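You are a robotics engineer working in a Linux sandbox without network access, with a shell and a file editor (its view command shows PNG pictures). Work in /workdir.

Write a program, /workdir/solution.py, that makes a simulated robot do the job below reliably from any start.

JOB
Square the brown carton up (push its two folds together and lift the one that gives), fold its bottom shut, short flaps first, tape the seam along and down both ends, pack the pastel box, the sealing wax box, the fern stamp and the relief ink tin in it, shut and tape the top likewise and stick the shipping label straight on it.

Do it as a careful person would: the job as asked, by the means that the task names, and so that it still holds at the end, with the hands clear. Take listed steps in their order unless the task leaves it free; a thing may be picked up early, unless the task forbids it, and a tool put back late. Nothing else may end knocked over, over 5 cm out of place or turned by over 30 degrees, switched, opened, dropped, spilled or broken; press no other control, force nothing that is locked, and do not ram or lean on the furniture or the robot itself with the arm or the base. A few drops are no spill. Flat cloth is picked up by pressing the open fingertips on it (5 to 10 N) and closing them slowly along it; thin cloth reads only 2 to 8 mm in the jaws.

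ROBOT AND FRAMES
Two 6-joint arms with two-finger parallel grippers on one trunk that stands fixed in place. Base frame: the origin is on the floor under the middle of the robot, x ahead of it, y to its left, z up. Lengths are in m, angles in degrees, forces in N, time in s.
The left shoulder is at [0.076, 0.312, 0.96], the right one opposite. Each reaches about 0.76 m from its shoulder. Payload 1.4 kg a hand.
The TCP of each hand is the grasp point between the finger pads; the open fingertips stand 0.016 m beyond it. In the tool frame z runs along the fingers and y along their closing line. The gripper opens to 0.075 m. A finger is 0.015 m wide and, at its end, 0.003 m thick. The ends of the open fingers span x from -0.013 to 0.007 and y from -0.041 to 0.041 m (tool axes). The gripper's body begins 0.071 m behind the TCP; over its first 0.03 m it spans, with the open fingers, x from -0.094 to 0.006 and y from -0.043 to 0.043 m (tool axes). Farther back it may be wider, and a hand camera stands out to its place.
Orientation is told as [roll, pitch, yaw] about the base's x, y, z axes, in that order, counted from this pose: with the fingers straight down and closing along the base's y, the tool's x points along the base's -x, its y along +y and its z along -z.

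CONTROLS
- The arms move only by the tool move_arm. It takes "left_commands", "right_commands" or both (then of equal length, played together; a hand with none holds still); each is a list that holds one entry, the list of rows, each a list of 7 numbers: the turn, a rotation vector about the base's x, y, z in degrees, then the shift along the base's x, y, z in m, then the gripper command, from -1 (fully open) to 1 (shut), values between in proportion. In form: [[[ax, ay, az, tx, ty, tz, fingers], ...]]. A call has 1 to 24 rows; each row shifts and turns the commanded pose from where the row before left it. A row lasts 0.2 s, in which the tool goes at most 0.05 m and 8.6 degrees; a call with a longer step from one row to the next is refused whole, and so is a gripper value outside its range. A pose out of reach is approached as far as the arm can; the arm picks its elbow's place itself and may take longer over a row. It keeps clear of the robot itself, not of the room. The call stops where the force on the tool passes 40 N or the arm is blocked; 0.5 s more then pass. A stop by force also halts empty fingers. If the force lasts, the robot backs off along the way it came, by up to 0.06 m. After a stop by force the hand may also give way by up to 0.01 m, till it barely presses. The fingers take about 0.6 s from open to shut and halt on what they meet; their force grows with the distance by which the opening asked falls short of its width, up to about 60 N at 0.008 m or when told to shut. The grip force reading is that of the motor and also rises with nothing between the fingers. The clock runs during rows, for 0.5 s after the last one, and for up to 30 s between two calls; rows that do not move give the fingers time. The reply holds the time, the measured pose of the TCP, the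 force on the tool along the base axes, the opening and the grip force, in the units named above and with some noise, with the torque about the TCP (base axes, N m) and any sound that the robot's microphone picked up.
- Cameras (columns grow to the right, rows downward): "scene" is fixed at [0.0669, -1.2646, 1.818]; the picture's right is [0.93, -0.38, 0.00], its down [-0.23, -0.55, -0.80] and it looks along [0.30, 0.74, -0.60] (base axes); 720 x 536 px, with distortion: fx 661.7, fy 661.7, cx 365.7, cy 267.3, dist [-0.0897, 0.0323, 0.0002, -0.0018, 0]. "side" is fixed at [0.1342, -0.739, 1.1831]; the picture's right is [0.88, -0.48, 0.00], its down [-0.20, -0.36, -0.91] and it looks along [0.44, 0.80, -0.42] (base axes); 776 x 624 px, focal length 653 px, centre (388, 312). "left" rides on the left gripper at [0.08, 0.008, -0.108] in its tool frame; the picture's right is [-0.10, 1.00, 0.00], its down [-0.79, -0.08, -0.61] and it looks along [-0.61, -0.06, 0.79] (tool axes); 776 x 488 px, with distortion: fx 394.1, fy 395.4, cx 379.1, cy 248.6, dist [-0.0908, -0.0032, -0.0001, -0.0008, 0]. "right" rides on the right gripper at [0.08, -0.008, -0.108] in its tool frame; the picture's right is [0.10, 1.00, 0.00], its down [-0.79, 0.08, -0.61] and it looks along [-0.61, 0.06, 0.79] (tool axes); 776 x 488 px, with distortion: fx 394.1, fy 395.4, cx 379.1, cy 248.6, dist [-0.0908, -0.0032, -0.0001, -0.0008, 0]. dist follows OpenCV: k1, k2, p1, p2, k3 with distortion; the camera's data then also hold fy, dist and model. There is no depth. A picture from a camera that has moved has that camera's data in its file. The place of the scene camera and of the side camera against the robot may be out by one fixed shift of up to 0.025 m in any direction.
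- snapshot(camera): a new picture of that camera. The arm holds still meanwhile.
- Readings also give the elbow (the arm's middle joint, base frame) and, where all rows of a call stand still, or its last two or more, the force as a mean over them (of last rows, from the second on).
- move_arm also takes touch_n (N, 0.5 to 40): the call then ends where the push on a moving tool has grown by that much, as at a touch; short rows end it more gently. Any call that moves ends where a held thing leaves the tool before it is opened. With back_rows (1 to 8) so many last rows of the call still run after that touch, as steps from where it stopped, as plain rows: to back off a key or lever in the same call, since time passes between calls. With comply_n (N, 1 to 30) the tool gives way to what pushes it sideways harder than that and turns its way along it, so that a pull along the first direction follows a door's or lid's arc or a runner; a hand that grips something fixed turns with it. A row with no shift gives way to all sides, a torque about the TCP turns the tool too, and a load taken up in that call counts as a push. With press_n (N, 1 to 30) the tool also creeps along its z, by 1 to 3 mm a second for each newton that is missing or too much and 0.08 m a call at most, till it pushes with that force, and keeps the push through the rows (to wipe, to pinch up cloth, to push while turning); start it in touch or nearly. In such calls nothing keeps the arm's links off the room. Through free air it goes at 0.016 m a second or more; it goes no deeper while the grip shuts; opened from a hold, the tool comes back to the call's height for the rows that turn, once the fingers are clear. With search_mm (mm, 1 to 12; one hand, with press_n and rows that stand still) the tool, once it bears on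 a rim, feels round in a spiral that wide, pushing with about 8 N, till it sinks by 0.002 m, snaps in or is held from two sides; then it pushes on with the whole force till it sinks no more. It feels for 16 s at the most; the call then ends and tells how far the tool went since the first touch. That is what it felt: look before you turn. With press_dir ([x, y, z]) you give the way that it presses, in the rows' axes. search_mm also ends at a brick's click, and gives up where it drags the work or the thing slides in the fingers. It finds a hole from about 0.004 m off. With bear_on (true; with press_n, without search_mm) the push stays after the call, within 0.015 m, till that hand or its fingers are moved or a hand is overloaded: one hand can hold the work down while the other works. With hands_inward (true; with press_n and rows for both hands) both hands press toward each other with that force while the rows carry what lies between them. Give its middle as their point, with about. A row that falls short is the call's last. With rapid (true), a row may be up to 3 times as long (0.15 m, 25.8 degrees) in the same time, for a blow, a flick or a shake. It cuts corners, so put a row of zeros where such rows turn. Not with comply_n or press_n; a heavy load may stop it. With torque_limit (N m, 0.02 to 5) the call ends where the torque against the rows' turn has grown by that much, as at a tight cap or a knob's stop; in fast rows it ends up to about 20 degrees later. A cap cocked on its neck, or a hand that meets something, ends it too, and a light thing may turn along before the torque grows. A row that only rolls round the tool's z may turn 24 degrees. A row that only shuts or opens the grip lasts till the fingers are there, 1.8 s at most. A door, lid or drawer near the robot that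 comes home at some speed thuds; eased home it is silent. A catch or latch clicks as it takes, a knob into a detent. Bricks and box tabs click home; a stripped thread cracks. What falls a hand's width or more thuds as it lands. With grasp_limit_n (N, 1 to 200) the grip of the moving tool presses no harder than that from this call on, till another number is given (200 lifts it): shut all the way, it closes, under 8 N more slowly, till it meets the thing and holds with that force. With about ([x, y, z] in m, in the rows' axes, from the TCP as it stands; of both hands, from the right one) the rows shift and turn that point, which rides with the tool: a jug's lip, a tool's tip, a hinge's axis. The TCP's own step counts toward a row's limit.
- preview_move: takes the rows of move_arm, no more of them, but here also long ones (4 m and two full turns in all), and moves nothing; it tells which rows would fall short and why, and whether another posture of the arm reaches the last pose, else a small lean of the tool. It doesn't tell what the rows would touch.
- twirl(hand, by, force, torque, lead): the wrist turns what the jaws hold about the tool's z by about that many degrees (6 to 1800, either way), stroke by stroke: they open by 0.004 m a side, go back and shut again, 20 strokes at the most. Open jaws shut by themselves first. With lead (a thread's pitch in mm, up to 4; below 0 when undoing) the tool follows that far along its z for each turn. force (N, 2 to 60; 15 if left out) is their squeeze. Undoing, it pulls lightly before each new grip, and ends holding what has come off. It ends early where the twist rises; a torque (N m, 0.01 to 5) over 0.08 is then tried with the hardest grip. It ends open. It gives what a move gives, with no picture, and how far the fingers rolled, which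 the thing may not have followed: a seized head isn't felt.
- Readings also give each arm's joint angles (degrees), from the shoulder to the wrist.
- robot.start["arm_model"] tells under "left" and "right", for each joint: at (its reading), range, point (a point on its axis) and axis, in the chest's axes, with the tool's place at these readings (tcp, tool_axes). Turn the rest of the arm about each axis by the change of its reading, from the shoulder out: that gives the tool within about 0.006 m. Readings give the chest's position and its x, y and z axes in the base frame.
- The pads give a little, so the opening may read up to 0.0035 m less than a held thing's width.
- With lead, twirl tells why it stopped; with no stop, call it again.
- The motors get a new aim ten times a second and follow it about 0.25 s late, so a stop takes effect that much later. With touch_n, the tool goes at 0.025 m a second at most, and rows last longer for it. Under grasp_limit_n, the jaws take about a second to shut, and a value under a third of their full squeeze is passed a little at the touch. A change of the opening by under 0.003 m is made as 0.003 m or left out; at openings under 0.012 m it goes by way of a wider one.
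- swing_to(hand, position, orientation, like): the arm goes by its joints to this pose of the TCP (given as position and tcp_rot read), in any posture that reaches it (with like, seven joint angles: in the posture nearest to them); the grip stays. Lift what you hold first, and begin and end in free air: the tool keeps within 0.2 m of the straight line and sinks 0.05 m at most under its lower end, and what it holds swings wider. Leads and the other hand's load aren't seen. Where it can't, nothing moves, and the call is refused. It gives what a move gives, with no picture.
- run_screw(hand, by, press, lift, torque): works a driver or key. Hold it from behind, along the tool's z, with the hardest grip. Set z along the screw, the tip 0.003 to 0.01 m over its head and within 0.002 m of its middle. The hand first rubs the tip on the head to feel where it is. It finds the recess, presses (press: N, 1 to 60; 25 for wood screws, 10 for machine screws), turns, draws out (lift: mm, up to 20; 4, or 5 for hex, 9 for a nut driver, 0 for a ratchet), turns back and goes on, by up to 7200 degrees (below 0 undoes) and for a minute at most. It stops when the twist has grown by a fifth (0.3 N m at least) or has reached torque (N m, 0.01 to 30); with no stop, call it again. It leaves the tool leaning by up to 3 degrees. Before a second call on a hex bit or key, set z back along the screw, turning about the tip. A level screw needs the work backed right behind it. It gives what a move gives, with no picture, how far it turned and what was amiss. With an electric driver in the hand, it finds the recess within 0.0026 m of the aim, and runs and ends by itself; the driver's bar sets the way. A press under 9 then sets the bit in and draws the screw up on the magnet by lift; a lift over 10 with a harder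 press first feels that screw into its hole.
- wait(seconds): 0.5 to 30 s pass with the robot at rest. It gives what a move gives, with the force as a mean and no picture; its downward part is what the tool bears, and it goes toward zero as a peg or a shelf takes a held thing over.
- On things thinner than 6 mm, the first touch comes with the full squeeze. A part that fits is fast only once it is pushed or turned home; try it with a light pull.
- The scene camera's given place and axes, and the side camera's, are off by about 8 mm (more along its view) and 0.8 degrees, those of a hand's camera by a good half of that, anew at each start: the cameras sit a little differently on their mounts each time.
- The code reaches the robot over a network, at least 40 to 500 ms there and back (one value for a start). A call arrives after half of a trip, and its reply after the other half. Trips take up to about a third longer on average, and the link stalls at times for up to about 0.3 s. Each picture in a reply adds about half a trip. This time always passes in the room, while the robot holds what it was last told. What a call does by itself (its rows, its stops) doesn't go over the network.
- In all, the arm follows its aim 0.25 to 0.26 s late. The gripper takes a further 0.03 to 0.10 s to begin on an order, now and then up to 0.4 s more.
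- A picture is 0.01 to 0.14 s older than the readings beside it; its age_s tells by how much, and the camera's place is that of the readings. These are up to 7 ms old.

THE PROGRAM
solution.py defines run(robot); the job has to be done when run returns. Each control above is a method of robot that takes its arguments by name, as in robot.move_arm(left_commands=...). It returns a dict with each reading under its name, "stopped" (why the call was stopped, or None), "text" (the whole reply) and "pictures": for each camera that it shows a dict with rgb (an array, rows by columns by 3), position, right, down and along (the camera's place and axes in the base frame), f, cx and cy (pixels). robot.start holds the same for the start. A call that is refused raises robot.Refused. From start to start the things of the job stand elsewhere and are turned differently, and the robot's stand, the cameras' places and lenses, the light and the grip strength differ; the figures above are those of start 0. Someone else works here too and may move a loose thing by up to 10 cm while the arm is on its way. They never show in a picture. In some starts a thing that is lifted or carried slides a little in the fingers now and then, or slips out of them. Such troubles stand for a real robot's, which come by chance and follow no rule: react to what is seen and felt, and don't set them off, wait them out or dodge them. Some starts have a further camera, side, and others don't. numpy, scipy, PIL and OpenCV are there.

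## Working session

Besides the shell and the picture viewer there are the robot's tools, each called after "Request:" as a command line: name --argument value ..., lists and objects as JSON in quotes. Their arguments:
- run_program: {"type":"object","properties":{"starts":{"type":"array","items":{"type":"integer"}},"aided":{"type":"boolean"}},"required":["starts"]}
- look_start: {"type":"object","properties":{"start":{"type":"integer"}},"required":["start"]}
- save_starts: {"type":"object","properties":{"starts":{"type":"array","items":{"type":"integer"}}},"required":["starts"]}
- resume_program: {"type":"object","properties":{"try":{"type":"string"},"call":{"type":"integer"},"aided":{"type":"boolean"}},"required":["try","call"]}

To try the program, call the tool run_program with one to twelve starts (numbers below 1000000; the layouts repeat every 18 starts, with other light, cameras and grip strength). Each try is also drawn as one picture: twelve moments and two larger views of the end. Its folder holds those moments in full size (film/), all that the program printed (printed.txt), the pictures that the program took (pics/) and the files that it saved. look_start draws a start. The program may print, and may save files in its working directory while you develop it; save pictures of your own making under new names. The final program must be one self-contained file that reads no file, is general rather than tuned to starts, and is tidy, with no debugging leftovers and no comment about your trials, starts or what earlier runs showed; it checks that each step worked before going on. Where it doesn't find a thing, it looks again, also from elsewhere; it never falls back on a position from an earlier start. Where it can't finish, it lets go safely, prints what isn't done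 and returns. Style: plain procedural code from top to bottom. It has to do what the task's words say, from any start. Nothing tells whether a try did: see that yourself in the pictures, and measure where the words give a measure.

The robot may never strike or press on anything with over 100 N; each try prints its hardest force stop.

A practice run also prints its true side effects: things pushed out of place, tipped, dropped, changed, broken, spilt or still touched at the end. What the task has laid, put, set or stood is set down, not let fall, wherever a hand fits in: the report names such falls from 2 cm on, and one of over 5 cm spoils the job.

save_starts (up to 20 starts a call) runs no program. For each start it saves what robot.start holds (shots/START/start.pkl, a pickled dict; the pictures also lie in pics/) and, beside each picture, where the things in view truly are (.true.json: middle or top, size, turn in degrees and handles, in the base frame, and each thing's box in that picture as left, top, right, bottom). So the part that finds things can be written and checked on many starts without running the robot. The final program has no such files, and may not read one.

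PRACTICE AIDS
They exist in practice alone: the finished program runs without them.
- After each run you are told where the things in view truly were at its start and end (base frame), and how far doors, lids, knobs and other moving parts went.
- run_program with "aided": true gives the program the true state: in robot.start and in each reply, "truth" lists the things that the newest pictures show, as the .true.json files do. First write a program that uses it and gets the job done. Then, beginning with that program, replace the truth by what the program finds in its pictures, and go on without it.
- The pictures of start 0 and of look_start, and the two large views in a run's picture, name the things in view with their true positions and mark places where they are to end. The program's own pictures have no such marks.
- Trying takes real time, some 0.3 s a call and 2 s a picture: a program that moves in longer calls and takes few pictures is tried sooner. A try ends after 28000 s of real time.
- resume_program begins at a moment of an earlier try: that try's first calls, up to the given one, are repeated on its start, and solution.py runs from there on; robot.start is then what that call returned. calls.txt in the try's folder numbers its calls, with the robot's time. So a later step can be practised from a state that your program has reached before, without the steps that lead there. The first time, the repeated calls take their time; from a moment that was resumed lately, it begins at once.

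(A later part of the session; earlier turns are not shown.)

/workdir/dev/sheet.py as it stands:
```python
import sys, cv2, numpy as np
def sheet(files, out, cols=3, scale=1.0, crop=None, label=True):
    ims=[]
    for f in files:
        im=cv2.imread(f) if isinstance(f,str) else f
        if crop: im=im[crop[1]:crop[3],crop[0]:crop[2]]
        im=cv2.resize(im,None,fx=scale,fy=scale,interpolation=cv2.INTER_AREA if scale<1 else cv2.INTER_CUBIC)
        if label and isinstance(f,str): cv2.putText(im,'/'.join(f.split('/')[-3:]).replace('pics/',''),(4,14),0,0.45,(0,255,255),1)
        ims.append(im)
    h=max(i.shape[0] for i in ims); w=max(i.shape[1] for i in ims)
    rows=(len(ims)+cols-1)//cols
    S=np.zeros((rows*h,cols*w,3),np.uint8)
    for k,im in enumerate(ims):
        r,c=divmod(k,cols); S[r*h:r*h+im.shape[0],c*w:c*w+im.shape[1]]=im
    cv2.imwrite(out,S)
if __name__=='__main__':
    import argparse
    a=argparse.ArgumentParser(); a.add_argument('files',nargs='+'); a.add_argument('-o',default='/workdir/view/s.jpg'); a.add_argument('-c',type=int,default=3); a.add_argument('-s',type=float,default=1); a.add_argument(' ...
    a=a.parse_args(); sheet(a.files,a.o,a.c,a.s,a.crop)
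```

Request:
run_program --starts '[10,28,46,12]' --aided true

```text
start 10: the program ran to its end; ended at 34 s after 18 calls; force stops 1, the hardest at 40 N; side effects: order carton back is still touched; order carton left bottom is still touched; picture: runs/006_start10/film.png
truly, at the start (base frame, m): brown carton middle [0.48, -0.115, 0.722], turned -85.0 degrees; pastel box middle [0.336, 0.211, 0.731], turned 66.0 degrees; brown carton inside top [0.435, -0.118, 0.793], turned -85.0 degrees; sealing wax box middle [0.331, 0.057, 0.73], turned -16.0 degrees; fern stamp middle [0.503, 0.115, 0.732], turned 88.0 degrees; relief ink tin middle [0.415, 0.107, 0.737], turned -91.0 degrees; shipping label middle [0.593, 0.151, 0.795], turned -115.0 degrees; brown carton front bottom flap middle [0.394, -0.122, 0.722], turned to 0.0 degrees (shut 90.0, open 0.0); brown carton left bottom flap middle [0.395, -0.086, 0.728], turned to 0.0 degrees (shut 90.0, open 0.0); brown carton back bottom flap middle [0.405, -0.261, 0.731], turned to 0.0 degrees (shut 90.0, open 0.0); brown carton left wall middle [0.477, -0.08, 0.728], turned to 2.0 degrees (shut 90.0, open 0.0); brown carton right bottom flap middle [0.412, -0.296, 0.724], turned to -0.0 degrees (shut 90.0, open 0.0); brown carton back wall middle [0.491, -0.254, 0.731], turned to 178.0 degrees (shut 90.0, open 0.0); brown carton right wall middle [0.494, -0.289, 0.724], turned to 2.0 degrees (shut 90.0, open 0.0); brown carton left top flap middle [0.559, -0.073, 0.728], turned to 0.0 degrees (shut 90.0, open 0.0); brown carton front top flap middle [0.566, -0.107, 0.722], turned to 0.0 degrees (shut 90.0, open 0.0)
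truly, at the end (base frame, m): brown carton middle [0.562, -0.066, 0.74], turned -105.0 degrees; pastel box middle [0.336, 0.211, 0.731], turned 66.0 degrees; brown carton inside top [0.51, -0.049, 0.805], turned -105.0 degrees; sealing wax box middle [0.331, 0.057, 0.73], turned -16.0 degrees; fern stamp middle [0.506, 0.123, 0.732], turned 73.0 degrees; relief ink tin middle [0.415, 0.107, 0.737], turned -91.0 degrees; shipping label middle [0.593, 0.151, 0.795], turned -115.0 degrees; brown carton front bottom flap middle [0.479, -0.044, 0.729], turned to 1.3 degrees (shut 90.0, open 0.0); brown carton left bottom flap middle [0.491, -0.01, 0.735], turned to -0.8 degrees (shut 90.0, open 0.0); brown carton right wall middle [0.516, -0.235, 0.749], turned to 2.0 degrees (shut 90.0, open 0.0); brown carton left wall middle [0.57, -0.031, 0.745], turned to 2.0 degrees (shut 90.0, open 0.0); brown carton back wall middle [0.524, -0.2, 0.754], turned to 178.0 degrees (shut 90.0, open 0.0); brown carton right bottom flap middle [0.437, -0.213, 0.738], turned to 0.8 degrees (shut 90.0, open 0.0); brown carton back top flap middle [0.607, -0.222, 0.766], turned to -0.2 degrees (shut 90.0, open 0.0); brown carton back bottom flap middle [0.442, -0.178, 0.742], turned to -0.4 degrees (shut 90.0, open 0.0); red tape gun middle [0.45, -0.488, 0.749], turned 10.0 degrees
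truly, parts that move: brown carton front bottom flap turns from 90 (shut) to 0 (open) degrees: 0 at the start, 0 to 1.3 on the way, 1.3 at the end; brown carton left bottom flap turns from 90 (shut) to 0 (open) degrees: 0 at the start, -0.8 to 0 on the way, -0.8 at the end; brown carton back bottom flap turns from 90 (shut) to 0 (open) degrees: 0 at the start, -0.4 to 0 on the way, -0.4 at the end; brown carton left wall turns from 90 (shut) to 0 (open) degrees: 2 at the start, 2 to 9 on the way, 2 at the end; brown carton right bottom flap turns from 90 (shut) to 0 (open) degrees: -0 at the start, -0 to 0.8 on the way, 0.8 at the end; brown carton back wall turns from 90 (shut) to 0 (open) degrees: 178 at the start, 171 to 178 on the way, 178 at the end; brown carton right wall turns from 90 (shut) to 0 (open) degrees: 2 at the start, 2 to 9 on the way, 2 at the end; brown carton left top flap turns from 90 (shut) to 0 (open) degrees: 0 at the start, -0.2 to 0 on the way, -0.2 at the end

start 28: the program ran to its end; ended at 23 s after 18 calls; force stops 0; side effects: none; picture: runs/006_start28/film.png
truly, at the start (base frame, m): brown carton middle [0.48, -0.115, 0.722], turned -85.0 degrees; pastel box middle [0.336, 0.211, 0.731], turned 66.0 degrees; brown carton inside top [0.435, -0.118, 0.793], turned -85.0 degrees; sealing wax box middle [0.331, 0.057, 0.73], turned -16.0 degrees; fern stamp middle [0.503, 0.115, 0.732], turned 88.0 degrees; relief ink tin middle [0.415, 0.107, 0.737], turned -91.0 degrees; shipping label middle [0.593, 0.151, 0.795], turned -115.0 degrees; brown carton back bottom flap middle [0.405, -0.261, 0.731], turned to 0.0 degrees (shut 90.0, open 0.0); brown carton front bottom flap middle [0.394, -0.122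, 0.722], turned to 0.0 degrees (shut 90.0, open 0.0); brown carton left bottom flap middle [0.395, -0.086, 0.728], turned to 0.0 degrees (shut 90.0, open 0.0); brown carton right bottom flap middle [0.412, -0.296, 0.724], turned to -0.0 degrees (shut 90.0, open 0.0); brown carton back wall middle [0.491, -0.254, 0.731], turned to 178.0 degrees (shut 90.0, open 0.0); brown carton left wall middle [0.477, -0.08, 0.728], turned to 2.0 degrees (shut 90.0, open 0.0); brown carton right wall middle [0.494, -0.289, 0.724], turned to 2.0 degrees (shut 90.0, open 0.0); brown carton back top flap middle [0.577, -0.247, 0.731], turned to 0.0 degrees (shut 90.0, open 0.0); brown carton front top flap middle [0.566, -0.107, 0.722], turned to 0.0 degrees (shut 90.0, open 0.0)
truly, at the end (base frame, m): brown carton middle [0.485, -0.13, 0.722], turned -88.0 degrees; pastel box middle [0.336, 0.211, 0.731], turned 66.0 degrees; brown carton inside top [0.441, -0.131, 0.793], turned -88.0 degrees; sealing wax box middle [0.331, 0.057, 0.73], turned -16.0 degrees; fern stamp middle [0.503, 0.115, 0.732], turned 88.0 degrees; relief ink tin middle [0.415, 0.107, 0.737], turned -91.0 degrees; shipping label middle [0.593, 0.151, 0.795], turned -115.0 degrees; brown carton right wall middle [0.49, -0.305, 0.724], turned to 2.0 degrees (shut 90.0, open 0.0); brown carton left wall middle [0.484, -0.094, 0.728], turned to 2.0 degrees (shut 90.0, open 0.0); brown carton back wall middle [0.489, -0.269, 0.731], turned to 178.0 degrees (shut 90.0, open 0.0); brown carton right bottom flap middle [0.408, -0.307, 0.724], turned to 0.0 degrees (shut 90.0, open 0.0); brown carton right top flap middle [0.573, -0.302, 0.724], turned to 0.1 degrees (shut 90.0, open 0.0); brown carton left bottom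 flap middle [0.402, -0.097, 0.728], turned to 0.0 degrees (shut 90.0, open 0.0); brown carton left top flap middle [0.567, -0.092, 0.728], turned to 0.0 degrees (shut 90.0, open 0.0); brown carton back bottom flap middle [0.403, -0.272, 0.731], turned to 0.0 degrees (shut 90.0, open 0.0); brown carton back top flap middle [0.576, -0.267, 0.731], turned to 0.0 degrees (shut 90.0, open 0.0)
truly, parts that move: brown carton back bottom flap turns from 90 (shut) to 0 (open) degrees: 0 at the start, 0 to 0 on the way, 0 at the end; brown carton front bottom flap turns from 90 (shut) to 0 (open) degrees: 0 at the start, 0 to 0 on the way, 0 at the end; brown carton left bottom flap turns from 90 (shut) to 0 (open) degrees: 0 at the start, 0 to 0 on the way, 0 at the end; brown carton right bottom flap turns from 90 (shut) to 0 (open) degrees: -0 at the start, -0 to -0 on the way, 0 at the end; brown carton back wall turns from 90 (shut) to 0 (open) degrees: 178 at the start, 178 to 178 on the way, 178 at the end; brown carton left wall turns from 90 (shut) to 0 (open) degrees: 2 at the start, 2 to 2 on the way, 2 at the end; brown carton right wall turns from 90 (shut) to 0 (open) degrees: 2 at the start, 2 to 2 on the way, 2 at the end; brown carton back top flap turns from 90 (shut) to 0 (open) degrees: 0 at the start, 0 to 0 on the way, 0 at the end

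start 46: the program ran to its end; ended at 32 s after 18 calls; force stops 1, the hardest at 40 N; side effects: none; picture: runs/006_start46/film.png
truly, at the start (base frame, m): brown carton middle [0.48, -0.115, 0.722], turned -85.0 degrees; pastel box middle [0.336, 0.211, 0.731], turned 66.0 degrees; brown carton inside top [0.435, -0.118, 0.793], turned -85.0 degrees; sealing wax box middle [0.331, 0.057, 0.73], turned -16.0 degrees; fern stamp middle [0.503, 0.115, 0.732], turned 88.0 degrees; relief ink tin middle [0.415, 0.107, 0.737], turned -91.0 degrees; shipping label middle [0.593, 0.151, 0.795], turned -115.0 degrees; brown carton left bottom flap middle [0.395, -0.086, 0.728], turned to 0.0 degrees (shut 90.0, open 0.0); brown carton front bottom flap middle [0.394, -0.122, 0.722], turned to 0.0 degrees (shut 90.0, open 0.0); brown carton back bottom flap middle [0.405, -0.261, 0.731], turned to 0.0 degrees (shut 90.0, open 0.0); brown carton left wall middle [0.477, -0.08, 0.728], turned to 2.0 degrees (shut 90.0, open 0.0); brown carton right bottom flap middle [0.412, -0.296, 0.724], turned to -0.0 degrees (shut 90.0, open 0.0); label feeder middle [0.628, 0.135, 0.757], turned -115.0 degrees; brown carton back wall middle [0.491, -0.254, 0.731], turned to 178.0 degrees (shut 90.0, open 0.0); brown carton right wall middle [0.494, -0.289, 0.724], turned to 2.0 degrees (shut 90.0, open 0.0); brown carton left top flap middle [0.559, -0.073, 0.728], turned to 0.0 degrees (shut 90.0, open 0.0)
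truly, at the end (base frame, m): brown carton middle [0.477, -0.137, 0.722], turned -117.0 degrees; pastel box middle [0.336, 0.211, 0.731], turned 66.0 degrees; brown carton inside top [0.437, -0.116, 0.793], turned -117.0 degrees; sealing wax box middle [0.331, 0.057, 0.73], turned -16.0 degrees; fern stamp middle [0.503, 0.115, 0.732], turned 88.0 degrees; relief ink tin middle [0.415, 0.107, 0.737], turned -91.0 degrees; shipping label middle [0.594, 0.151, 0.795], turned -115.0 degrees; brown carton back top flap middle [0.489, -0.301, 0.731], turned to 0.0 degrees (shut 90.0, open 0.0); brown carton right top flap middle [0.469, -0.33, 0.724], turned to 0.3 degrees (shut 90.0, open 0.0); brown carton left bottom flap middle [0.42, -0.068, 0.728], turned to -0.1 degrees (shut 90.0, open 0.0); brown carton left wall middle [0.493, -0.106, 0.728], turned to 2.0 degrees (shut 90.0, open 0.0); brown carton back wall middle [0.412, -0.261, 0.731], turned to 178.0 degrees (shut 90.0, open 0.0); brown carton front bottom flap middle [0.4, -0.097, 0.722], turned to 0.6 degrees (shut 90.0, open 0.0); brown carton right wall middle [0.396, -0.292, 0.724], turned to 2.0 degrees (shut 90.0, open 0.0); red tape gun middle [0.453, -0.478, 0.749], turned 13.0 degrees; brown carton left top flap middle [0.566, -0.144, 0.728], turned to -0.0 degrees (shut 90.0, open 0.0)
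truly, parts that move: brown carton left bottom flap turns from 90 (shut) to 0 (open) degrees: 0 at the start, -0.2 to 0 on the way, -0.1 at the end; brown carton front bottom flap turns from 90 (shut) to 0 (open) degrees: 0 at the start, 0 to 0.6 on the way, 0.6 at the end; brown carton back bottom flap turns from 90 (shut) to 0 (open) degrees: 0 at the start, -0.9 to 0 on the way, -0.9 at the end; brown carton left wall turns from 90 (shut) to 0 (open) degrees: 2 at the start, 2 to 3.5 on the way, 2 at the end; brown carton right bottom flap turns from 90 (shut) to 0 (open) degrees: -0 at the start, -0 to 1.3 on the way, 1.3 at the end; brown carton back wall turns from 90 (shut) to 0 (open) degrees: 178 at the start, 176.5 to 178 on the way, 178 at the end; brown carton right wall turns from 90 (shut) to 0 (open) degrees: 2 at the start, 2 to 3.5 on the way, 2 at the end; brown carton left top flap turns from 90 (shut) to 0 (open) degrees: 0 at the start, -0.1 to 0 on the way, -0 at the end

start 12: the program ran to its end; ended at 51 s after 34 calls; force stops 0; side effects: order carton left is still touched; order gun is still touched; picture: runs/006_start12/film.png
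truly, at the start (base frame, m): brown carton middle [0.517, -0.155, 0.722], turned -92.0 degrees; pastel box middle [0.363, 0.127, 0.731], turned -79.0 degrees; brown carton inside top [0.473, -0.153, 0.793], turned -92.0 degrees; sealing wax box middle [0.326, -0.002, 0.73], turned -115.0 degrees; fern stamp middle [0.446, 0.085, 0.732], turned -144.0 degrees; relief ink tin middle [0.331, -0.098, 0.737], turned -53.0 degrees; shipping label middle [0.537, 0.045, 0.795], turned -81.0 degrees; brown carton front bottom flap middle [0.431, -0.151, 0.722], turned to 0.0 degrees (shut 90.0, open 0.0); brown carton left bottom flap middle [0.436, -0.117, 0.728], turned to 0.0 degrees (shut 90.0, open 0.0); brown carton back bottom flap middle [0.425, -0.291, 0.731], turned to 0.0 degrees (shut 90.0, open 0.0); brown carton right bottom flap middle [0.427, -0.326, 0.724], turned to -0.0 degrees (shut 90.0, open 0.0); brown carton left wall middle [0.519, -0.12, 0.728], turned to 2.0 degrees (shut 90.0, open 0.0); brown carton back wall middle [0.511, -0.295, 0.731], turned to 178.0 degrees (shut 90.0, open 0.0); brown carton right wall middle [0.51, -0.33, 0.724], turned to 2.0 degrees (shut 90.0, open 0.0); brown carton left top flap middle [0.601, -0.123, 0.728], turned to 0.0 degrees (shut 90.0, open 0.0); brown carton front top flap middle [0.603, -0.159, 0.722], turned to 0.0 degrees (shut 90.0, open 0.0)
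truly, at the end (base frame, m): brown carton middle [0.517, -0.156, 0.722], turned -92.0 degrees; pastel box middle [0.363, 0.127, 0.731], turned -79.0 degrees; brown carton inside top [0.473, -0.154, 0.793], turned -92.0 degrees; sealing wax box middle [0.326, -0.002, 0.73], turned -115.0 degrees; fern stamp middle [0.446, 0.085, 0.732], turned -144.0 degrees; relief ink tin middle [0.331, -0.098, 0.737], turned -53.0 degrees; shipping label middle [0.537, 0.045, 0.795], turned -81.0 degrees; brown carton left wall middle [0.519, -0.121, 0.728], turned to 2.0 degrees (shut 90.0, open 0.0); red tape gun middle [0.435, -0.18, 1.027], turned 12.0 degrees; brown carton left bottom flap middle [0.436, -0.117, 0.728], turned to -0.1 degrees (shut 90.0, open 0.0); brown carton left top flap middle [0.601, -0.124, 0.728], turned to 0.2 degrees (shut 90.0, open 0.0); label feeder middle [0.575, 0.051, 0.757], turned -81.0 degrees; brown carton front bottom flap middle [0.431, -0.152, 0.722], turned to 0.3 degrees (shut 90.0, open 0.0); brown carton front top flap middle [0.604, -0.159, 0.722], turned to 0.0 degrees (shut 90.0, open 0.0); brown carton back wall middle [0.511, -0.295, 0.731], turned to 178.0 degrees (shut 90.0, open 0.0); brown carton back bottom flap middle [0.425, -0.292, 0.731], turned to 0.0 degrees (shut 90.0, open 0.0)
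truly, parts that move: brown carton front bottom flap turns from 90 (shut) to 0 (open) degrees: 0 at the start, 0 to 0.3 on the way, 0.3 at the end; brown carton left bottom flap turns from 90 (shut) to 0 (open) degrees: 0 at the start, -0.1 to 0 on the way, -0.1 at the end; brown carton back bottom flap turns from 90 (shut) to 0 (open) degrees: 0 at the start, 0 to 0 on the way, 0 at the end; brown carton right bottom flap turns from 90 (shut) to 0 (open) degrees: -0 at the start, -0 to -0 on the way, -0 at the end; brown carton left wall turns from 90 (shut) to 0 (open) degrees: 2 at the start, 2 to 2 on the way, 2 at the end; brown carton back wall turns from 90 (shut) to 0 (open) degrees: 178 at the start, 178 to 178 on the way, 178 at the end; brown carton right wall turns from 90 (shut) to 0 (open) degrees: 2 at the start, 2 to 2 on the way, 2 at the end; brown carton left top flap turns from 90 (shut) to 0 (open) degrees: 0 at the start, 0 to 0.3 on the way, 0.2 at the end
```

```bash
cd /workdir; for s in 10 28 46; do echo == $s; dev/lg runs/006_start$s/log.txt 150 | tail -n +7 | cut -c1-140; done; ls runs/006_start12/pics/*.png | xargs -n1 basename | tr '\n' ' '
```

```text
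== 10
 #4 l p=[0.469 -0.016 0.745] e=[1 -5 8] [-1.3 -0.9 -0.8] F=[-5 6 1] w=0.0
 #4 r p=[0.503 -0.363 0.74 ] e=[4 -4 5] [0.2 -0.7 0.1] F=[9 -8 1] w=0.0
 bw=178 lw=2 rw=2 [0.479, -0.111, 0.722] -85.0 0
 #5 l p=[0.471 -0.018 0.745] e=[2 -8 9] [-1.5 -1 -0.5] F=[-6 10 3] w=0.0
 #5 r p=[0.501 -0.361 0.74 ] e=[2 -1 5] [0.3 -0.6 -0.1] F=[-3 -7 2] w=0.0
 bw=178 lw=2 rw=2 [0.479, -0.111, 0.722] -85.0 0
 #6 l p=[0.471 -0.02 0.746] e=[3 -10 10] [-1.8 -1.3 -0.4] F=[-2 14 1] w=0.0
 #6 r p=[0.501 -0.359 0.74 ] e=[2 1 5] [0.5 -0.5 -0 ] F=[3 -15 1] w=0.0
 bw=178 lw=2 rw=2 [0.479, -0.111, 0.722] -85.0 0
 TEXT ['stops so far: 1', 'stopped in row 4 (left hand): the arm was blocked; the commanded pose is now the measured one']
 #7 l p=[0.471 -0.014 0.745] e=[3 -4 8] [0.1 -1.2 -0.2] F=[0 1 2] w=0.0 STOP stopped in row 4 (left hand): the arm was blocked; the commande
 #7 r p=[0.504 -0.368 0.74 ] e=[5 -8 5] [-2.4 -0.9 -0 ] F=[-1 -1 1] w=0.0 STOP stopped in row 4 (left hand): the arm was blocked; the comman
 bw=178 lw=2 rw=2 [0.479, -0.111, 0.722] -85.0 0
 TEXT ['stops so far: 2', 'stopped in row 7 (left hand): the arm was blocked (hand on something outside); the commanded pose is now the meas
 #8 l p=[0.474 -0.012 0.746] e=[6 -2 10] [1.9 -2.3 -0.4] F=[-3 1 0] w=0.0 STOP stopped in row 7 (left hand): the arm was blocked (hand on so
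 #8 r p=[0.499 -0.362 0.739] e=[-0 -3 5] [-3 0.5 -0 ] F=[-0 -3 1] w=0.0 STOP stopped in row 7 (left hand): the arm was blocked (hand on some
 bw=178 lw=2 rw=2 [0.479, -0.108, 0.722] -87.0 0
 TEXT ['stops so far: 3', 'stopped in row 8 (right hand): the arm was blocked (hand on something outside); the commanded pose is now the mea
 #9 l p=[0.49 -0.01 0.75] e=[22 0 13] [0.5 -4.2 1.2] F=[-2 5 1] w=0.0 STOP stopped in row 8 (right hand): the arm was blocked (hand on somet
 #9 r p=[0.493 -0.36 0.739] e=[-6 0 4] [-1.8 1.4 -0.3] F=[4 -3 -0] w=0.0 STOP stopped in row 8 (right hand): the arm was blocked (hand on so
 bw=178 lw=2 rw=2 [0.484, -0.105, 0.722] -91.0 0
 TEXT ['stops so far: 4, the hardest at 40 N', 'stopped in row 5 (left hand): the force on the tool passed its limit at 40 N (the readings a
 #13 l p=[0.498 -0.01 0.749] e=[30 0 12] [-0.3 -6.4 1 ] F=[-2 1 3] w=0.0 STOP stopped in row 5 (left hand): the force on the tool passed its
 #13 r p=[0.471 -0.36 0.738] e=[-27 -1 -2] [-2 6.5 -0.7] F=[-2 2 2] w=0.0 STOP stopped in row 5 (left hand): the force on the tool passed it
 bw=178 lw=2 rw=2 [0.495, -0.106, 0.722] -98.0 0
 TEXT ['stops so far: 5, the hardest at 40 N', 'stopped in row 5 (left hand): the arm was blocked; the commanded pose is now the measured on
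 #14 l p=[0.58 -0.027 0.796] e=[112 -17 60] [-8.5 -21.5 5.3] F=[-4 3 -0] w=0.0 STOP stopped in row 5 (left hand): the arm was blocked; the c
 #14 r p=[0.427 -0.33 0.741] e=[-72 29 -3] [4.2 17.1 -2.9] F=[-5 1 1] w=0.0 STOP stopped in row 5 (left hand): the arm was blocked; the comm
 bw=171 ftf=1 lw=9 rbf=1 rw=9 [0.548, -0.106, 0.738] -122.0 9
 TEXT ['stops so far: 5, the hardest at 40 N']
 #15 l p=[0.467 -0.054 0.757] e=[-1 -44 20] [-10.8 0.5 -2.2] F=[2 -3 2] w=0.0
 #15 r p=[0.502 -0.316 0.753] e=[3 42 1] [9.8 -0.4 0.2] F=[-3 4 -2] w=0.0
 bw=178 fbf=1 lbf=-1 lw=2 rbf=1 rw=2 [0.559, -0.06, 0.727] -105.0 3
 TEXT ['stops so far: 5, the hardest at 40 N']
 #16 l p=[0.467 -0.053 0.756] e=[-1 -43 19] [-10.7 0.6 -2 ] F=[2 -4 2] w=0.0
 #16 r p=[0.503 -0.317 0.754] e=[4 41 -5] [9.8 -0.5 0.2] F=[1 3 -2] w=0.0
 bw=178 fbf=1 lbf=-1 lw=2 rbf=1 rw=2 [0.559, -0.061, 0.727] -105.0 3
 TEXT ['stops so far: 5, the hardest at 40 N']
 #17 l p=[0.467 -0.053 0.756] e=[-1 -43 19] [-10.7 0.6 -2 ] F=[2 -3 4] w=0.0
 #17 r p=[0.502 -0.317 0.757] e=[4 38 -16] [9.7 -0.3 0.2] F=[4 2 -6] w=0.0
 bw=178 fbf=1 lbf=-1 lw=2 rbf=1 rw=2 [0.559, -0.061, 0.729] -105.0 4
 TEXT ['stops so far: 5, the hardest at 40 N']
 #18 l p=[0.469 -0.049 0.76 ] e=[1 -39 23] [-10.2 0.9 -1.6] F=[-0 -3 5] w=0.0
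 #18 r p=[0.505 -0.321 0.778] e=[7 26 -15] [7.6 -1.1 0.3] F=[6 3 -4] w=0.0
 bw=178 fbf=1 lbf=-1 lw=2 rbf=1 rw=2 [0.562, -0.066, 0.74] -105.0 8
== 28
 #4 l p=[0.471 -0.016 0.745] e=[3 -3 9] [-1.5 -0.8 -0.3] F=[-4 5 2] w=0.0
 #4 r p=[0.495 -0.355 0.747] e=[-4 7 -2] [2.4 1.3 -0.1] F=[5 -5 -0] w=0.0
 bw=178 lw=2 rw=2 [0.482, -0.107, 0.725] -87.0 2
 #5 l p=[0.477 -0.06 0.759] e=[9 -47 23] [-9.5 -3.7 -2.3] F=[-6 5 2] w=0.0
 #5 r p=[0.487 -0.324 0.752] e=[-12 39 4] [7.2 3.8 0.5] F=[2 -1 -1] w=0.0
 bw=178 lw=2 rw=2 [0.485, -0.13, 0.722] -88.0 0
 #6 l p=[0.476 -0.098 0.773] e=[8 -85 37] [-16.9 -5.5 -4.4] F=[-4 3 -0] w=0.0
 #6 r p=[0.48 -0.295 0.765] e=[-19 67 16] [12.9 6.5 0.5] F=[4 -2 -2] w=0.0
 bw=178 lw=2 rw=2 [0.485, -0.13, 0.722] -88.0 0
 #7 l p=[0.474 -0.133 0.793] e=[6 -120 57] [-24.1 -7.1 -6.9] F=[0 0 -2] w=0.0
 #7 r p=[0.469 -0.267 0.777] e=[-31 95 29] [18.5 10.5 0.2] F=[2 -1 -1] w=0.0
 bw=178 lw=2 rw=2 [0.485, -0.13, 0.722] -88.0 0
 #8 l p=[0.471 -0.168 0.822] e=[2 -155 86] [-32.1 -9.2 -10.1] F=[3 -2 -1] w=0.0
 #8 r p=[0.458 -0.241 0.791] e=[-41 121 43] [24.3 14.5 -0.4] F=[-1 -0 1] w=0.0
 bw=178 lw=2 rw=2 [0.485, -0.13, 0.722] -88.0 0
 #9 l p=[0.461 -0.2 0.85 ] e=[-8 -187 114] [-39.3 -10.5 -14.3] F=[-1 1 -1] w=0.0
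 #9 r p=[0.453 -0.218 0.806] e=[-47 145 57] [29 18.1 -1.3] F=[0 -1 -1] w=0.0
 bw=178 lw=2 rw=2 [0.485, -0.13, 0.722] -88.0 0
 #13 l p=[0.461 -0.2 0.85 ] e=[-8 -187 114] [-39.3 -10.6 -14.3] F=[0 0 -1] w=0.0
 #13 r p=[0.452 -0.217 0.807] e=[-48 146 53] [29.1 18.5 -1.4] F=[1 -1 -0] w=0.0
 bw=178 lw=2 rw=2 [0.485, -0.13, 0.722] -88.0 0
 #14 l p=[0.461 -0.2 0.85 ] e=[-8 -187 115] [-39.3 -10.6 -14.3] F=[-1 1 -2] w=0.0
 #14 r p=[0.45 -0.216 0.808] e=[-49 145 50] [29.1 19 -1.5] F=[0 -1 -2] w=0.0
 bw=178 lw=2 rw=2 [0.485, -0.13, 0.722] -88.0 0
 #15 l p=[0.461 -0.2 0.85 ] e=[-8 -187 114] [-39.4 -10.6 -14.3] F=[0 -0 -1] w=0.0
 #15 r p=[0.449 -0.216 0.81 ] e=[-51 145 45] [29.3 19.8 -1.7] F=[1 -1 -2] w=0.0
 bw=178 lw=2 rw=2 [0.485, -0.13, 0.722] -88.0 0
 #16 l p=[0.461 -0.2 0.851] e=[-8 -187 115] [-39.4 -10.6 -14.3] F=[0 -0 -1] w=0.0
 #16 r p=[0.449 -0.214 0.819] e=[-50 146 46] [29.4 20.1 -1.8] F=[-5 1 0] w=0.0
 bw=178 lw=2 rw=2 [0.485, -0.13, 0.722] -88.0 0
 #17 l p=[0.461 -0.2 0.851] e=[-8 -187 115] [-39.4 -10.6 -14.3] F=[0 0 -1] w=0.0
 #17 r p=[0.45 -0.212 0.835] e=[-48 145 49] [29.3 19.7 -1.6] F=[6 -3 -2] w=0.0
 bw=178 lw=2 rw=2 [0.485, -0.13, 0.722] -88.0 0
 #18 l p=[0.473 -0.022 0.745] e=[4 -9 9] [-1.8 -1.4 0.3] F=[-1 1 1] w=0.0
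 #18 r p=[0.491 -0.344 0.798] e=[-7 5 -9] [0.9 2 -0.1] F=[6 -2 -2] w=0.0
 bw=178 lw=2 rw=2 [0.485, -0.13, 0.722] -88.0 0
== 46
 #4 l p=[0.471 -0.013 0.747] e=[3 -6 10] [-1.9 -1 -0.8] F=[-5 4 2] w=0.0
 #4 r p=[0.502 -0.363 0.739] e=[4 -6 5] [-0.6 -0.6 -0.1] F=[4 -6 2] w=0.0
 bw=178 lw=2 rw=2 [0.48, -0.114, 0.722] -85.0 0
 #5 l p=[0.472 -0.016 0.747] e=[4 -8 11] [-2 -1.2 -0.7] F=[-1 7 0] w=0.0
 #5 r p=[0.501 -0.361 0.739] e=[3 -4 5] [-0.4 -0.4 -0.1] F=[6 -10 2] w=0.0
 bw=178 lw=2 rw=2 [0.48, -0.114, 0.722] -85.0 0
 #6 l p=[0.473 -0.018 0.748] e=[5 -10 12] [-2.2 -1.4 -0.7] F=[1 12 0] w=0.0
 #6 r p=[0.5 -0.358 0.739] e=[1 -1 5] [-0.1 -0.2 -0 ] F=[4 -15 2] w=0.0
 bw=178 lw=2 rw=2 [0.48, -0.114, 0.722] -85.0 0
 #7 l p=[0.473 -0.02 0.749] e=[5 -12 12] [-2.4 -1.5 -0.7] F=[-2 18 4] w=0.0
 #7 r p=[0.499 -0.355 0.739] e=[1 2 5] [0.2 -0.1 -0.1] F=[4 -20 3] w=0.0
 bw=178 lw=2 rw=2 [0.48, -0.114, 0.722] -85.0 0
 TEXT ['stops so far: 1', 'stopped in row 4 (left hand): the arm was blocked; the commanded pose is now the measured one']
 #8 l p=[0.472 -0.015 0.746] e=[4 -8 10] [-0.3 -1.6 -0.7] F=[-2 2 -0] w=0.0 STOP stopped in row 4 (left hand): the arm was blocked; the comm
 #8 r p=[0.502 -0.367 0.739] e=[4 -10 5] [-4.4 -0.5 0.6] F=[-1 -2 5] w=0.0 STOP stopped in row 4 (left hand): the arm was blocked; the comma
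 bw=178 lw=2 rw=2 [0.48, -0.115, 0.722] -85.0 0
 TEXT ['stops so far: 2', 'stopped in row 8 (right hand): the arm was blocked (hand on something outside); the commanded pose is now the mea
 #9 l p=[0.476 -0.009 0.746] e=[8 -2 10] [1.1 -2.3 -0.3] F=[0 1 1] w=0.0 STOP stopped in row 8 (right hand): the arm was blocked (hand on so
 #9 r p=[0.496 -0.359 0.739] e=[-2 -2 5] [-1.9 0.5 -0.2] F=[0 -1 -0] w=0.0 STOP stopped in row 8 (right hand): the arm was blocked (hand on 
 bw=178 lw=2 rw=2 [0.482, -0.108, 0.722] -87.0 0
 TEXT ['stops so far: 3, the hardest at 40 N', 'stopped in row 5 (left hand): the force on the tool passed its limit at 40 N (the readings a
 #13 l p=[0.484 -0.01 0.747] e=[15 -2 11] [0.5 -3.4 0.7] F=[3 1 0] w=0.0 STOP stopped in row 5 (left hand): the force on the tool passed its
 #13 r p=[0.494 -0.361 0.739] e=[-5 -4 1] [-2 1.1 -1.1] F=[3 -1 0] w=0.0 STOP stopped in row 5 (left hand): the force on the tool passed its
 bw=178 lw=2 rw=2 [0.487, -0.109, 0.722] -89.0 0
 TEXT ['stops so far: 4, the hardest at 40 N', 'stopped in row 5 (right hand): the arm was blocked; the commanded pose is now the measured o
 #14 l p=[0.487 -0.009 0.748] e=[19 -1 11] [-0.4 -3.4 1.1] F=[-1 3 0] w=0.0 STOP stopped in row 5 (right hand): the arm was blocked; the com
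 #14 r p=[0.489 -0.36 0.739] e=[-9 -3 -4] [-1.4 2.2 -1 ] F=[1 -2 -1] w=0.0 STOP stopped in row 5 (right hand): the arm was blocked; the comm
 bw=178 lw=2 rw=2 [0.485, -0.108, 0.723] -92.0 1
 TEXT ['stops so far: 5, the hardest at 40 N', 'stopped in row 6 (right hand): the arm was blocked; the commanded pose is now the measured o
 #15 l p=[0.509 -0.007 0.751] e=[41 0 15] [-1.4 -7.7 4.1] F=[-3 3 1] w=0.0 STOP stopped in row 6 (right hand): the arm was blocked; the comm
 #15 r p=[0.46 -0.358 0.737] e=[-38 -2 -14] [-1.6 8.4 -1.6] F=[-1 -2 2] w=0.0 STOP stopped in row 6 (right hand): the arm was blocked; the c
 bw=178 fbf=1 lw=2 rw=2 [0.491, -0.104, 0.724] -102.0 1
 TEXT ['stops so far: 6, the hardest at 40 N', 'stopped in row 6 (right hand): the arm was blocked; the commanded pose is now the measured o
 #16 l p=[0.542 -0.008 0.765] e=[74 -0 28] [-1.9 -14.2 5.2] F=[-3 2 0] w=0.0 STOP stopped in row 6 (right hand): the arm was blocked; the co
 #16 r p=[0.424 -0.338 0.744] e=[-74 17 -14] [2 16.9 -1.7] F=[0 -2 -1] w=0.0 STOP stopped in row 6 (right hand): the arm was blocked; the co
 bw=176 fbf=1 lw=4 rbf=1 rw=4 [0.5, -0.097, 0.73] -116.0 4
 TEXT ['stops so far: 6, the hardest at 40 N']
 #17 l p=[0.445 -0.158 0.858] e=[-23 -150 121] [-33.3 -8.3 -17.5] F=[-1 1 -1] w=0.0
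 #17 r p=[0.442 -0.178 0.798] e=[-56 174 27] [37.6 15.3 -0 ] F=[2 -1 -2] w=0.0
 bbf=-1 bw=178 fbf=1 lw=2 rw=2 [0.477, -0.137, 0.722] -117.0 0
 TEXT ['stops so far: 6, the hardest at 40 N']
 #18 l p=[0.474 -0.024 0.754] e=[6 -16 17] [-5.2 0 -0.1] F=[1 -2 3] w=0.0
 #18 r p=[0.499 -0.323 0.784] e=[1 21 -8] [6.3 0.2 -0.8] F=[-1 0 -1] w=0.0
 bw=178 fbf=1 lw=2 rw=2 [0.477, -0.137, 0.722] -117.0 0
000_left.png 000_right.png 000_scene.png 000_side.png 002_right.png 009_right.png 017_left.png 021_left.png 023_scene.png 026_left.png 027_scene.png 029_left.png 032_left.png 034_left.png 037_left.png 038_scene.png 040_left.png 041_scene.png 
```

```bash
cd /workdir; for s in 10 28 46; do echo == $s; dev/lg runs/006_start$s/log.txt 150 | sed -n 3,6p; done; P=runs/006_start12/pics; python3 dev/sheet.py $P/017_left.png $P/021_left.png $P/026_left.png $P/029_left.png $P/034_left.png $P/037_left.png $P/040_left.png $P/027_scene.png $P/041_scene.png -c 3 -s 0.75 -o view/b.jpg; grep -c . runs/006_start12/log.txt; dev/lg runs/006_start12/log.txt 130 | tail -32
```

```text
== 10
 #2 l p=[0.469 0.021 0.768] e=[4 2 8] [0.3 -1 0.1] F=[-0 0 2] w=0.0
 #2 r p=[0.505 -0.391 0.769] e=[4 -1 10] [-0.9 -0.2 -0.3] F=[-2 1 2] w=0.0
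 #3 l p=[0.464 0.024 0.741] e=[-1 5 14] [0.7 0.5 0 ] F=[-4 2 9] w=0.0
 #3 r p=[0.503 -0.385 0.739] e=[1 4 12] [0.8 -0 -0.2] F=[3 0 4] w=0.0
== 28
 #2 l p=[0.47 0.018 0.77 ] e=[4 1 9] [0.2 -0.9 0.1] F=[0 -1 2] w=0.0
 #2 r p=[0.503 -0.393 0.767] e=[1 -1 8] [-0.8 -0.4 -0.3] F=[4 -1 0] w=0.0
 #3 l p=[0.465 0.021 0.74 ] e=[-1 4 12] [1 0.3 0.2] F=[-1 1 6] w=0.0
 #3 r p=[0.502 -0.387 0.752] e=[-0 5 27] [1.1 0.2 -0.6] F=[-5 4 11] w=0.0
== 46
 #2 l p=[0.471 0.023 0.765] e=[5 1 6] [0.3 -1 0.2] F=[-2 2 2] w=0.0
 #2 r p=[0.503 -0.389 0.769] e=[2 -2 9] [-0.6 -0.6 -0.4] F=[-0 1 2] w=0.0
 #3 l p=[0.465 0.025 0.741] e=[-1 3 15] [-0.1 0.8 0 ] F=[-6 5 11] w=0.0
 #3 r p=[0.5 -0.387 0.738] e=[-1 -0 10] [-0.5 0.1 -0.2] F=[-2 1 6] w=0.0
37
 #6 r p=[0.397 -0.538 0.884] e=[2 1 -7] [0.6 0.2 -0 ] F=[1 -0 -6] w=0.0218
 #8 r p=[0.49 -0.173 1.036] e=[1 -1 -10] [-0.1 0.9 0 ] F=[4 -1 -5] w=0.0218
 WARN ('left', array([34., 68., 38., 52., 74., -48])) ('left', array([37., 72., 33., 51., 72., -52]))
 #9 l p=[0.529 -0.069 0.811] e=[1 3 7] [0.1 -0.3 0.8] F=[1 -0 0] w=0.0751
 WARN ('left', array([37., 74., 36., 49., 73., -51])) ('left', array([37., 74., 36., 49., 73., -51]))
 #10 l p=[0.51 -0.056 0.744] e=[-17 16 -0] [2.9 5.2 0.9] F=[-7 6 17] w=0.0751
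 #11 r p=[0.49 -0.173 0.963] e=[1 -1 7] [-0.2 -1.2 0 ] F=[0 -2 -2] w=0.0218
 roller [0.605 -0.181 0.784] [0.551, -0.183, 0.915] 91 [0.517, -0.155, 0.722] -92.0 0
 #12 r p=[0.49 -0.173 0.934] e=[1 -2 8] [-0.3 0.3 -0.7] F=[-3 0 7] w=0.0218
 roller [0.599 -0.184 0.752] [0.55, -0.183, 0.888] 91 [0.517, -0.155, 0.722] -92.0 0
 #14 r p=[0.466 -0.173 0.929] e=[7 -1 3] [-0.4 -2.6 0.3] F=[5 -1 3] w=0.0218
 roller [0.585 -0.182 0.753] [0.529, -0.18, 0.886] 91 [0.517, -0.155, 0.722] -92.0 0
 #15 r p=[0.436 -0.172 0.928] e=[7 -0 3] [-0.5 -2.8 0.3] F=[3 0 3] w=0.0218
 roller [0.556 -0.181 0.753] [0.5, -0.179, 0.886] 91 [0.517, -0.155, 0.722] -92.0 0
 #16 r p=[0.406 -0.173 0.928] e=[7 -1 3] [-0.5 -2.9 0.4] F=[4 0 4] w=0.0218
 roller [0.526 -0.181 0.753] [0.469, -0.18, 0.886] 91 [0.517, -0.155, 0.722] -92.0 0
 #19 r p=[0.381 -0.171 0.944] e=[2 1 -2] [0.1 -0.3 0.6] F=[3 -0 -7] w=0.0218
 roller [0.493 -0.178 0.763] [0.441, -0.178, 0.895] 92 [0.517, -0.155, 0.722] -92.0 0
 #20 r p=[0.379 -0.171 0.972] e=[-1 1 -4] [0.3 0.3 0.3] F=[4 -2 -5] w=0.0218
 roller [0.488 -0.177 0.79 ] [0.438, -0.178, 0.922] 92 [0.517, -0.155, 0.722] -92.0 0
 #23 r p=[0.427 -0.173 1.007] e=[-2 -1 4] [1 -1 -0.2] F=[-5 2 -4] w=0.0218
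 roller [0.472 -0.178 0.799] [0.469, -0.183, 0.945] 92 [0.517, -0.155, 0.722] -92.0 0
 #25 r p=[0.485 -0.174 1.013] e=[1 -2 6] [0.6 -1.4 -0.4] F=[5 -2 -3] w=0.0218
 roller [0.476 -0.18 0.8 ] [0.511, -0.184, 0.944] 91 [0.517, -0.155, 0.722] -92.0 0
 WARN ('right', array([-5., 51., 51., 89., 27., 81])) ('right', array([-5., 51., 51., 89., 27., 81]))
 #27 r p=[0.522 -0.173 1.007] e=[2 -1 6] [0.6 -2.8 -0.5] F=[-8 3 -6] w=0.0218
 roller [0.482 -0.178 0.798] [0.539, -0.183, 0.937] 91 [0.517, -0.155, 0.722] -92.0 0
 WARN ('right', array([-5., 48., 55., 88., 27., 80])) ('right', array([-5., 36., 71., 85., 27., 79]))
 #29 r p=[0.462 -0.171 1.029] e=[2 1 -2] [1 1.2 -0 ] F=[6 -2 -2] w=0.0218
 roller [0.407 -0.175 0.824] [0.473, -0.177, 0.958] 92 [0.517, -0.156, 0.722] -92.0 0
 #32 r p=[0.407 -0.172 1.095] e=[2 -0 -2] [0.1 0.7 0.1] F=[-0 1 -5] w=0.0218
 roller [0.409 -0.18 0.882] [0.435, -0.18, 1.027] 91 [0.517, -0.156, 0.722] -92.0 0
```

View /workdir/view/b.jpg

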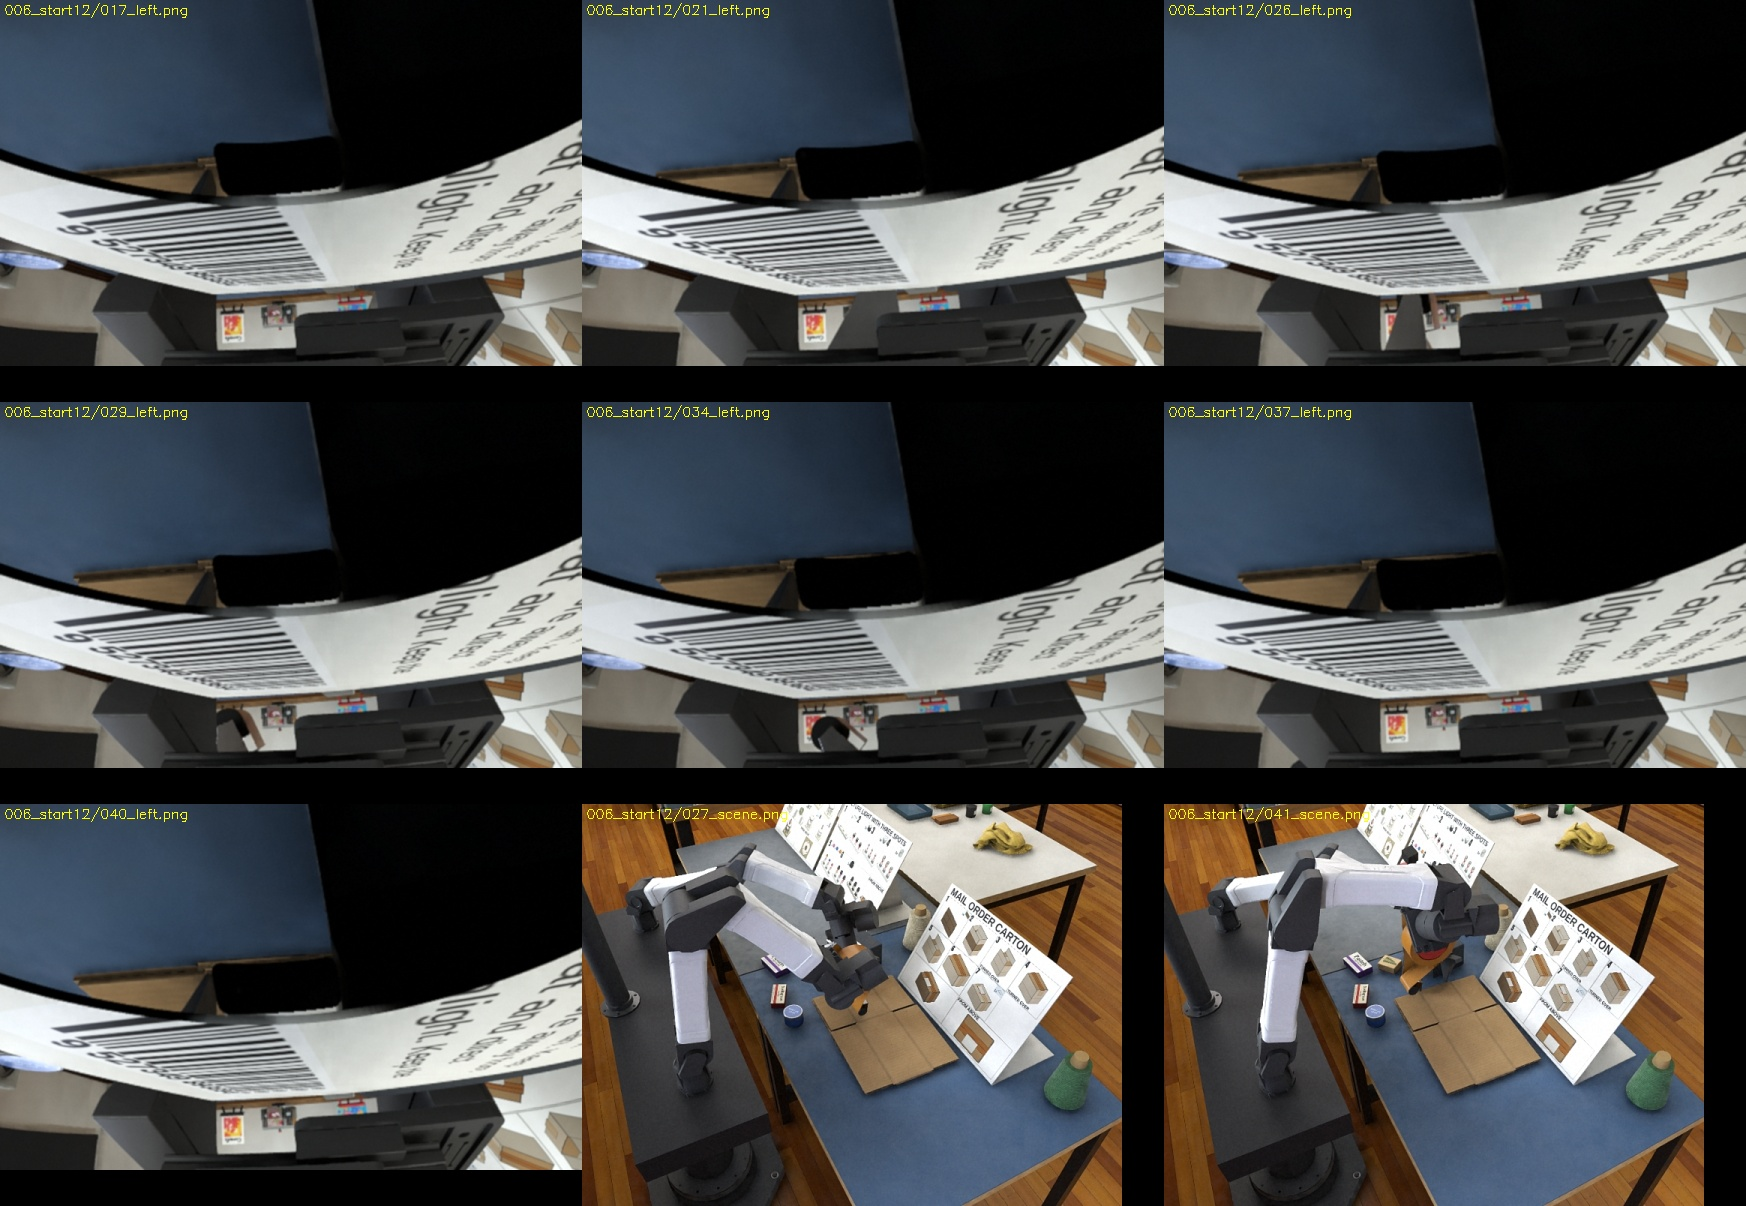

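```bash
cd /workdir; P=runs/006_start12/pics; python3 dev/sheet.py $P/023_scene.png $P/027_scene.png $P/038_scene.png $P/041_scene.png --crop 270 150 520 400 -c 2 -s 2.6 -o view/b.jpg
```

```text
(no output)
```

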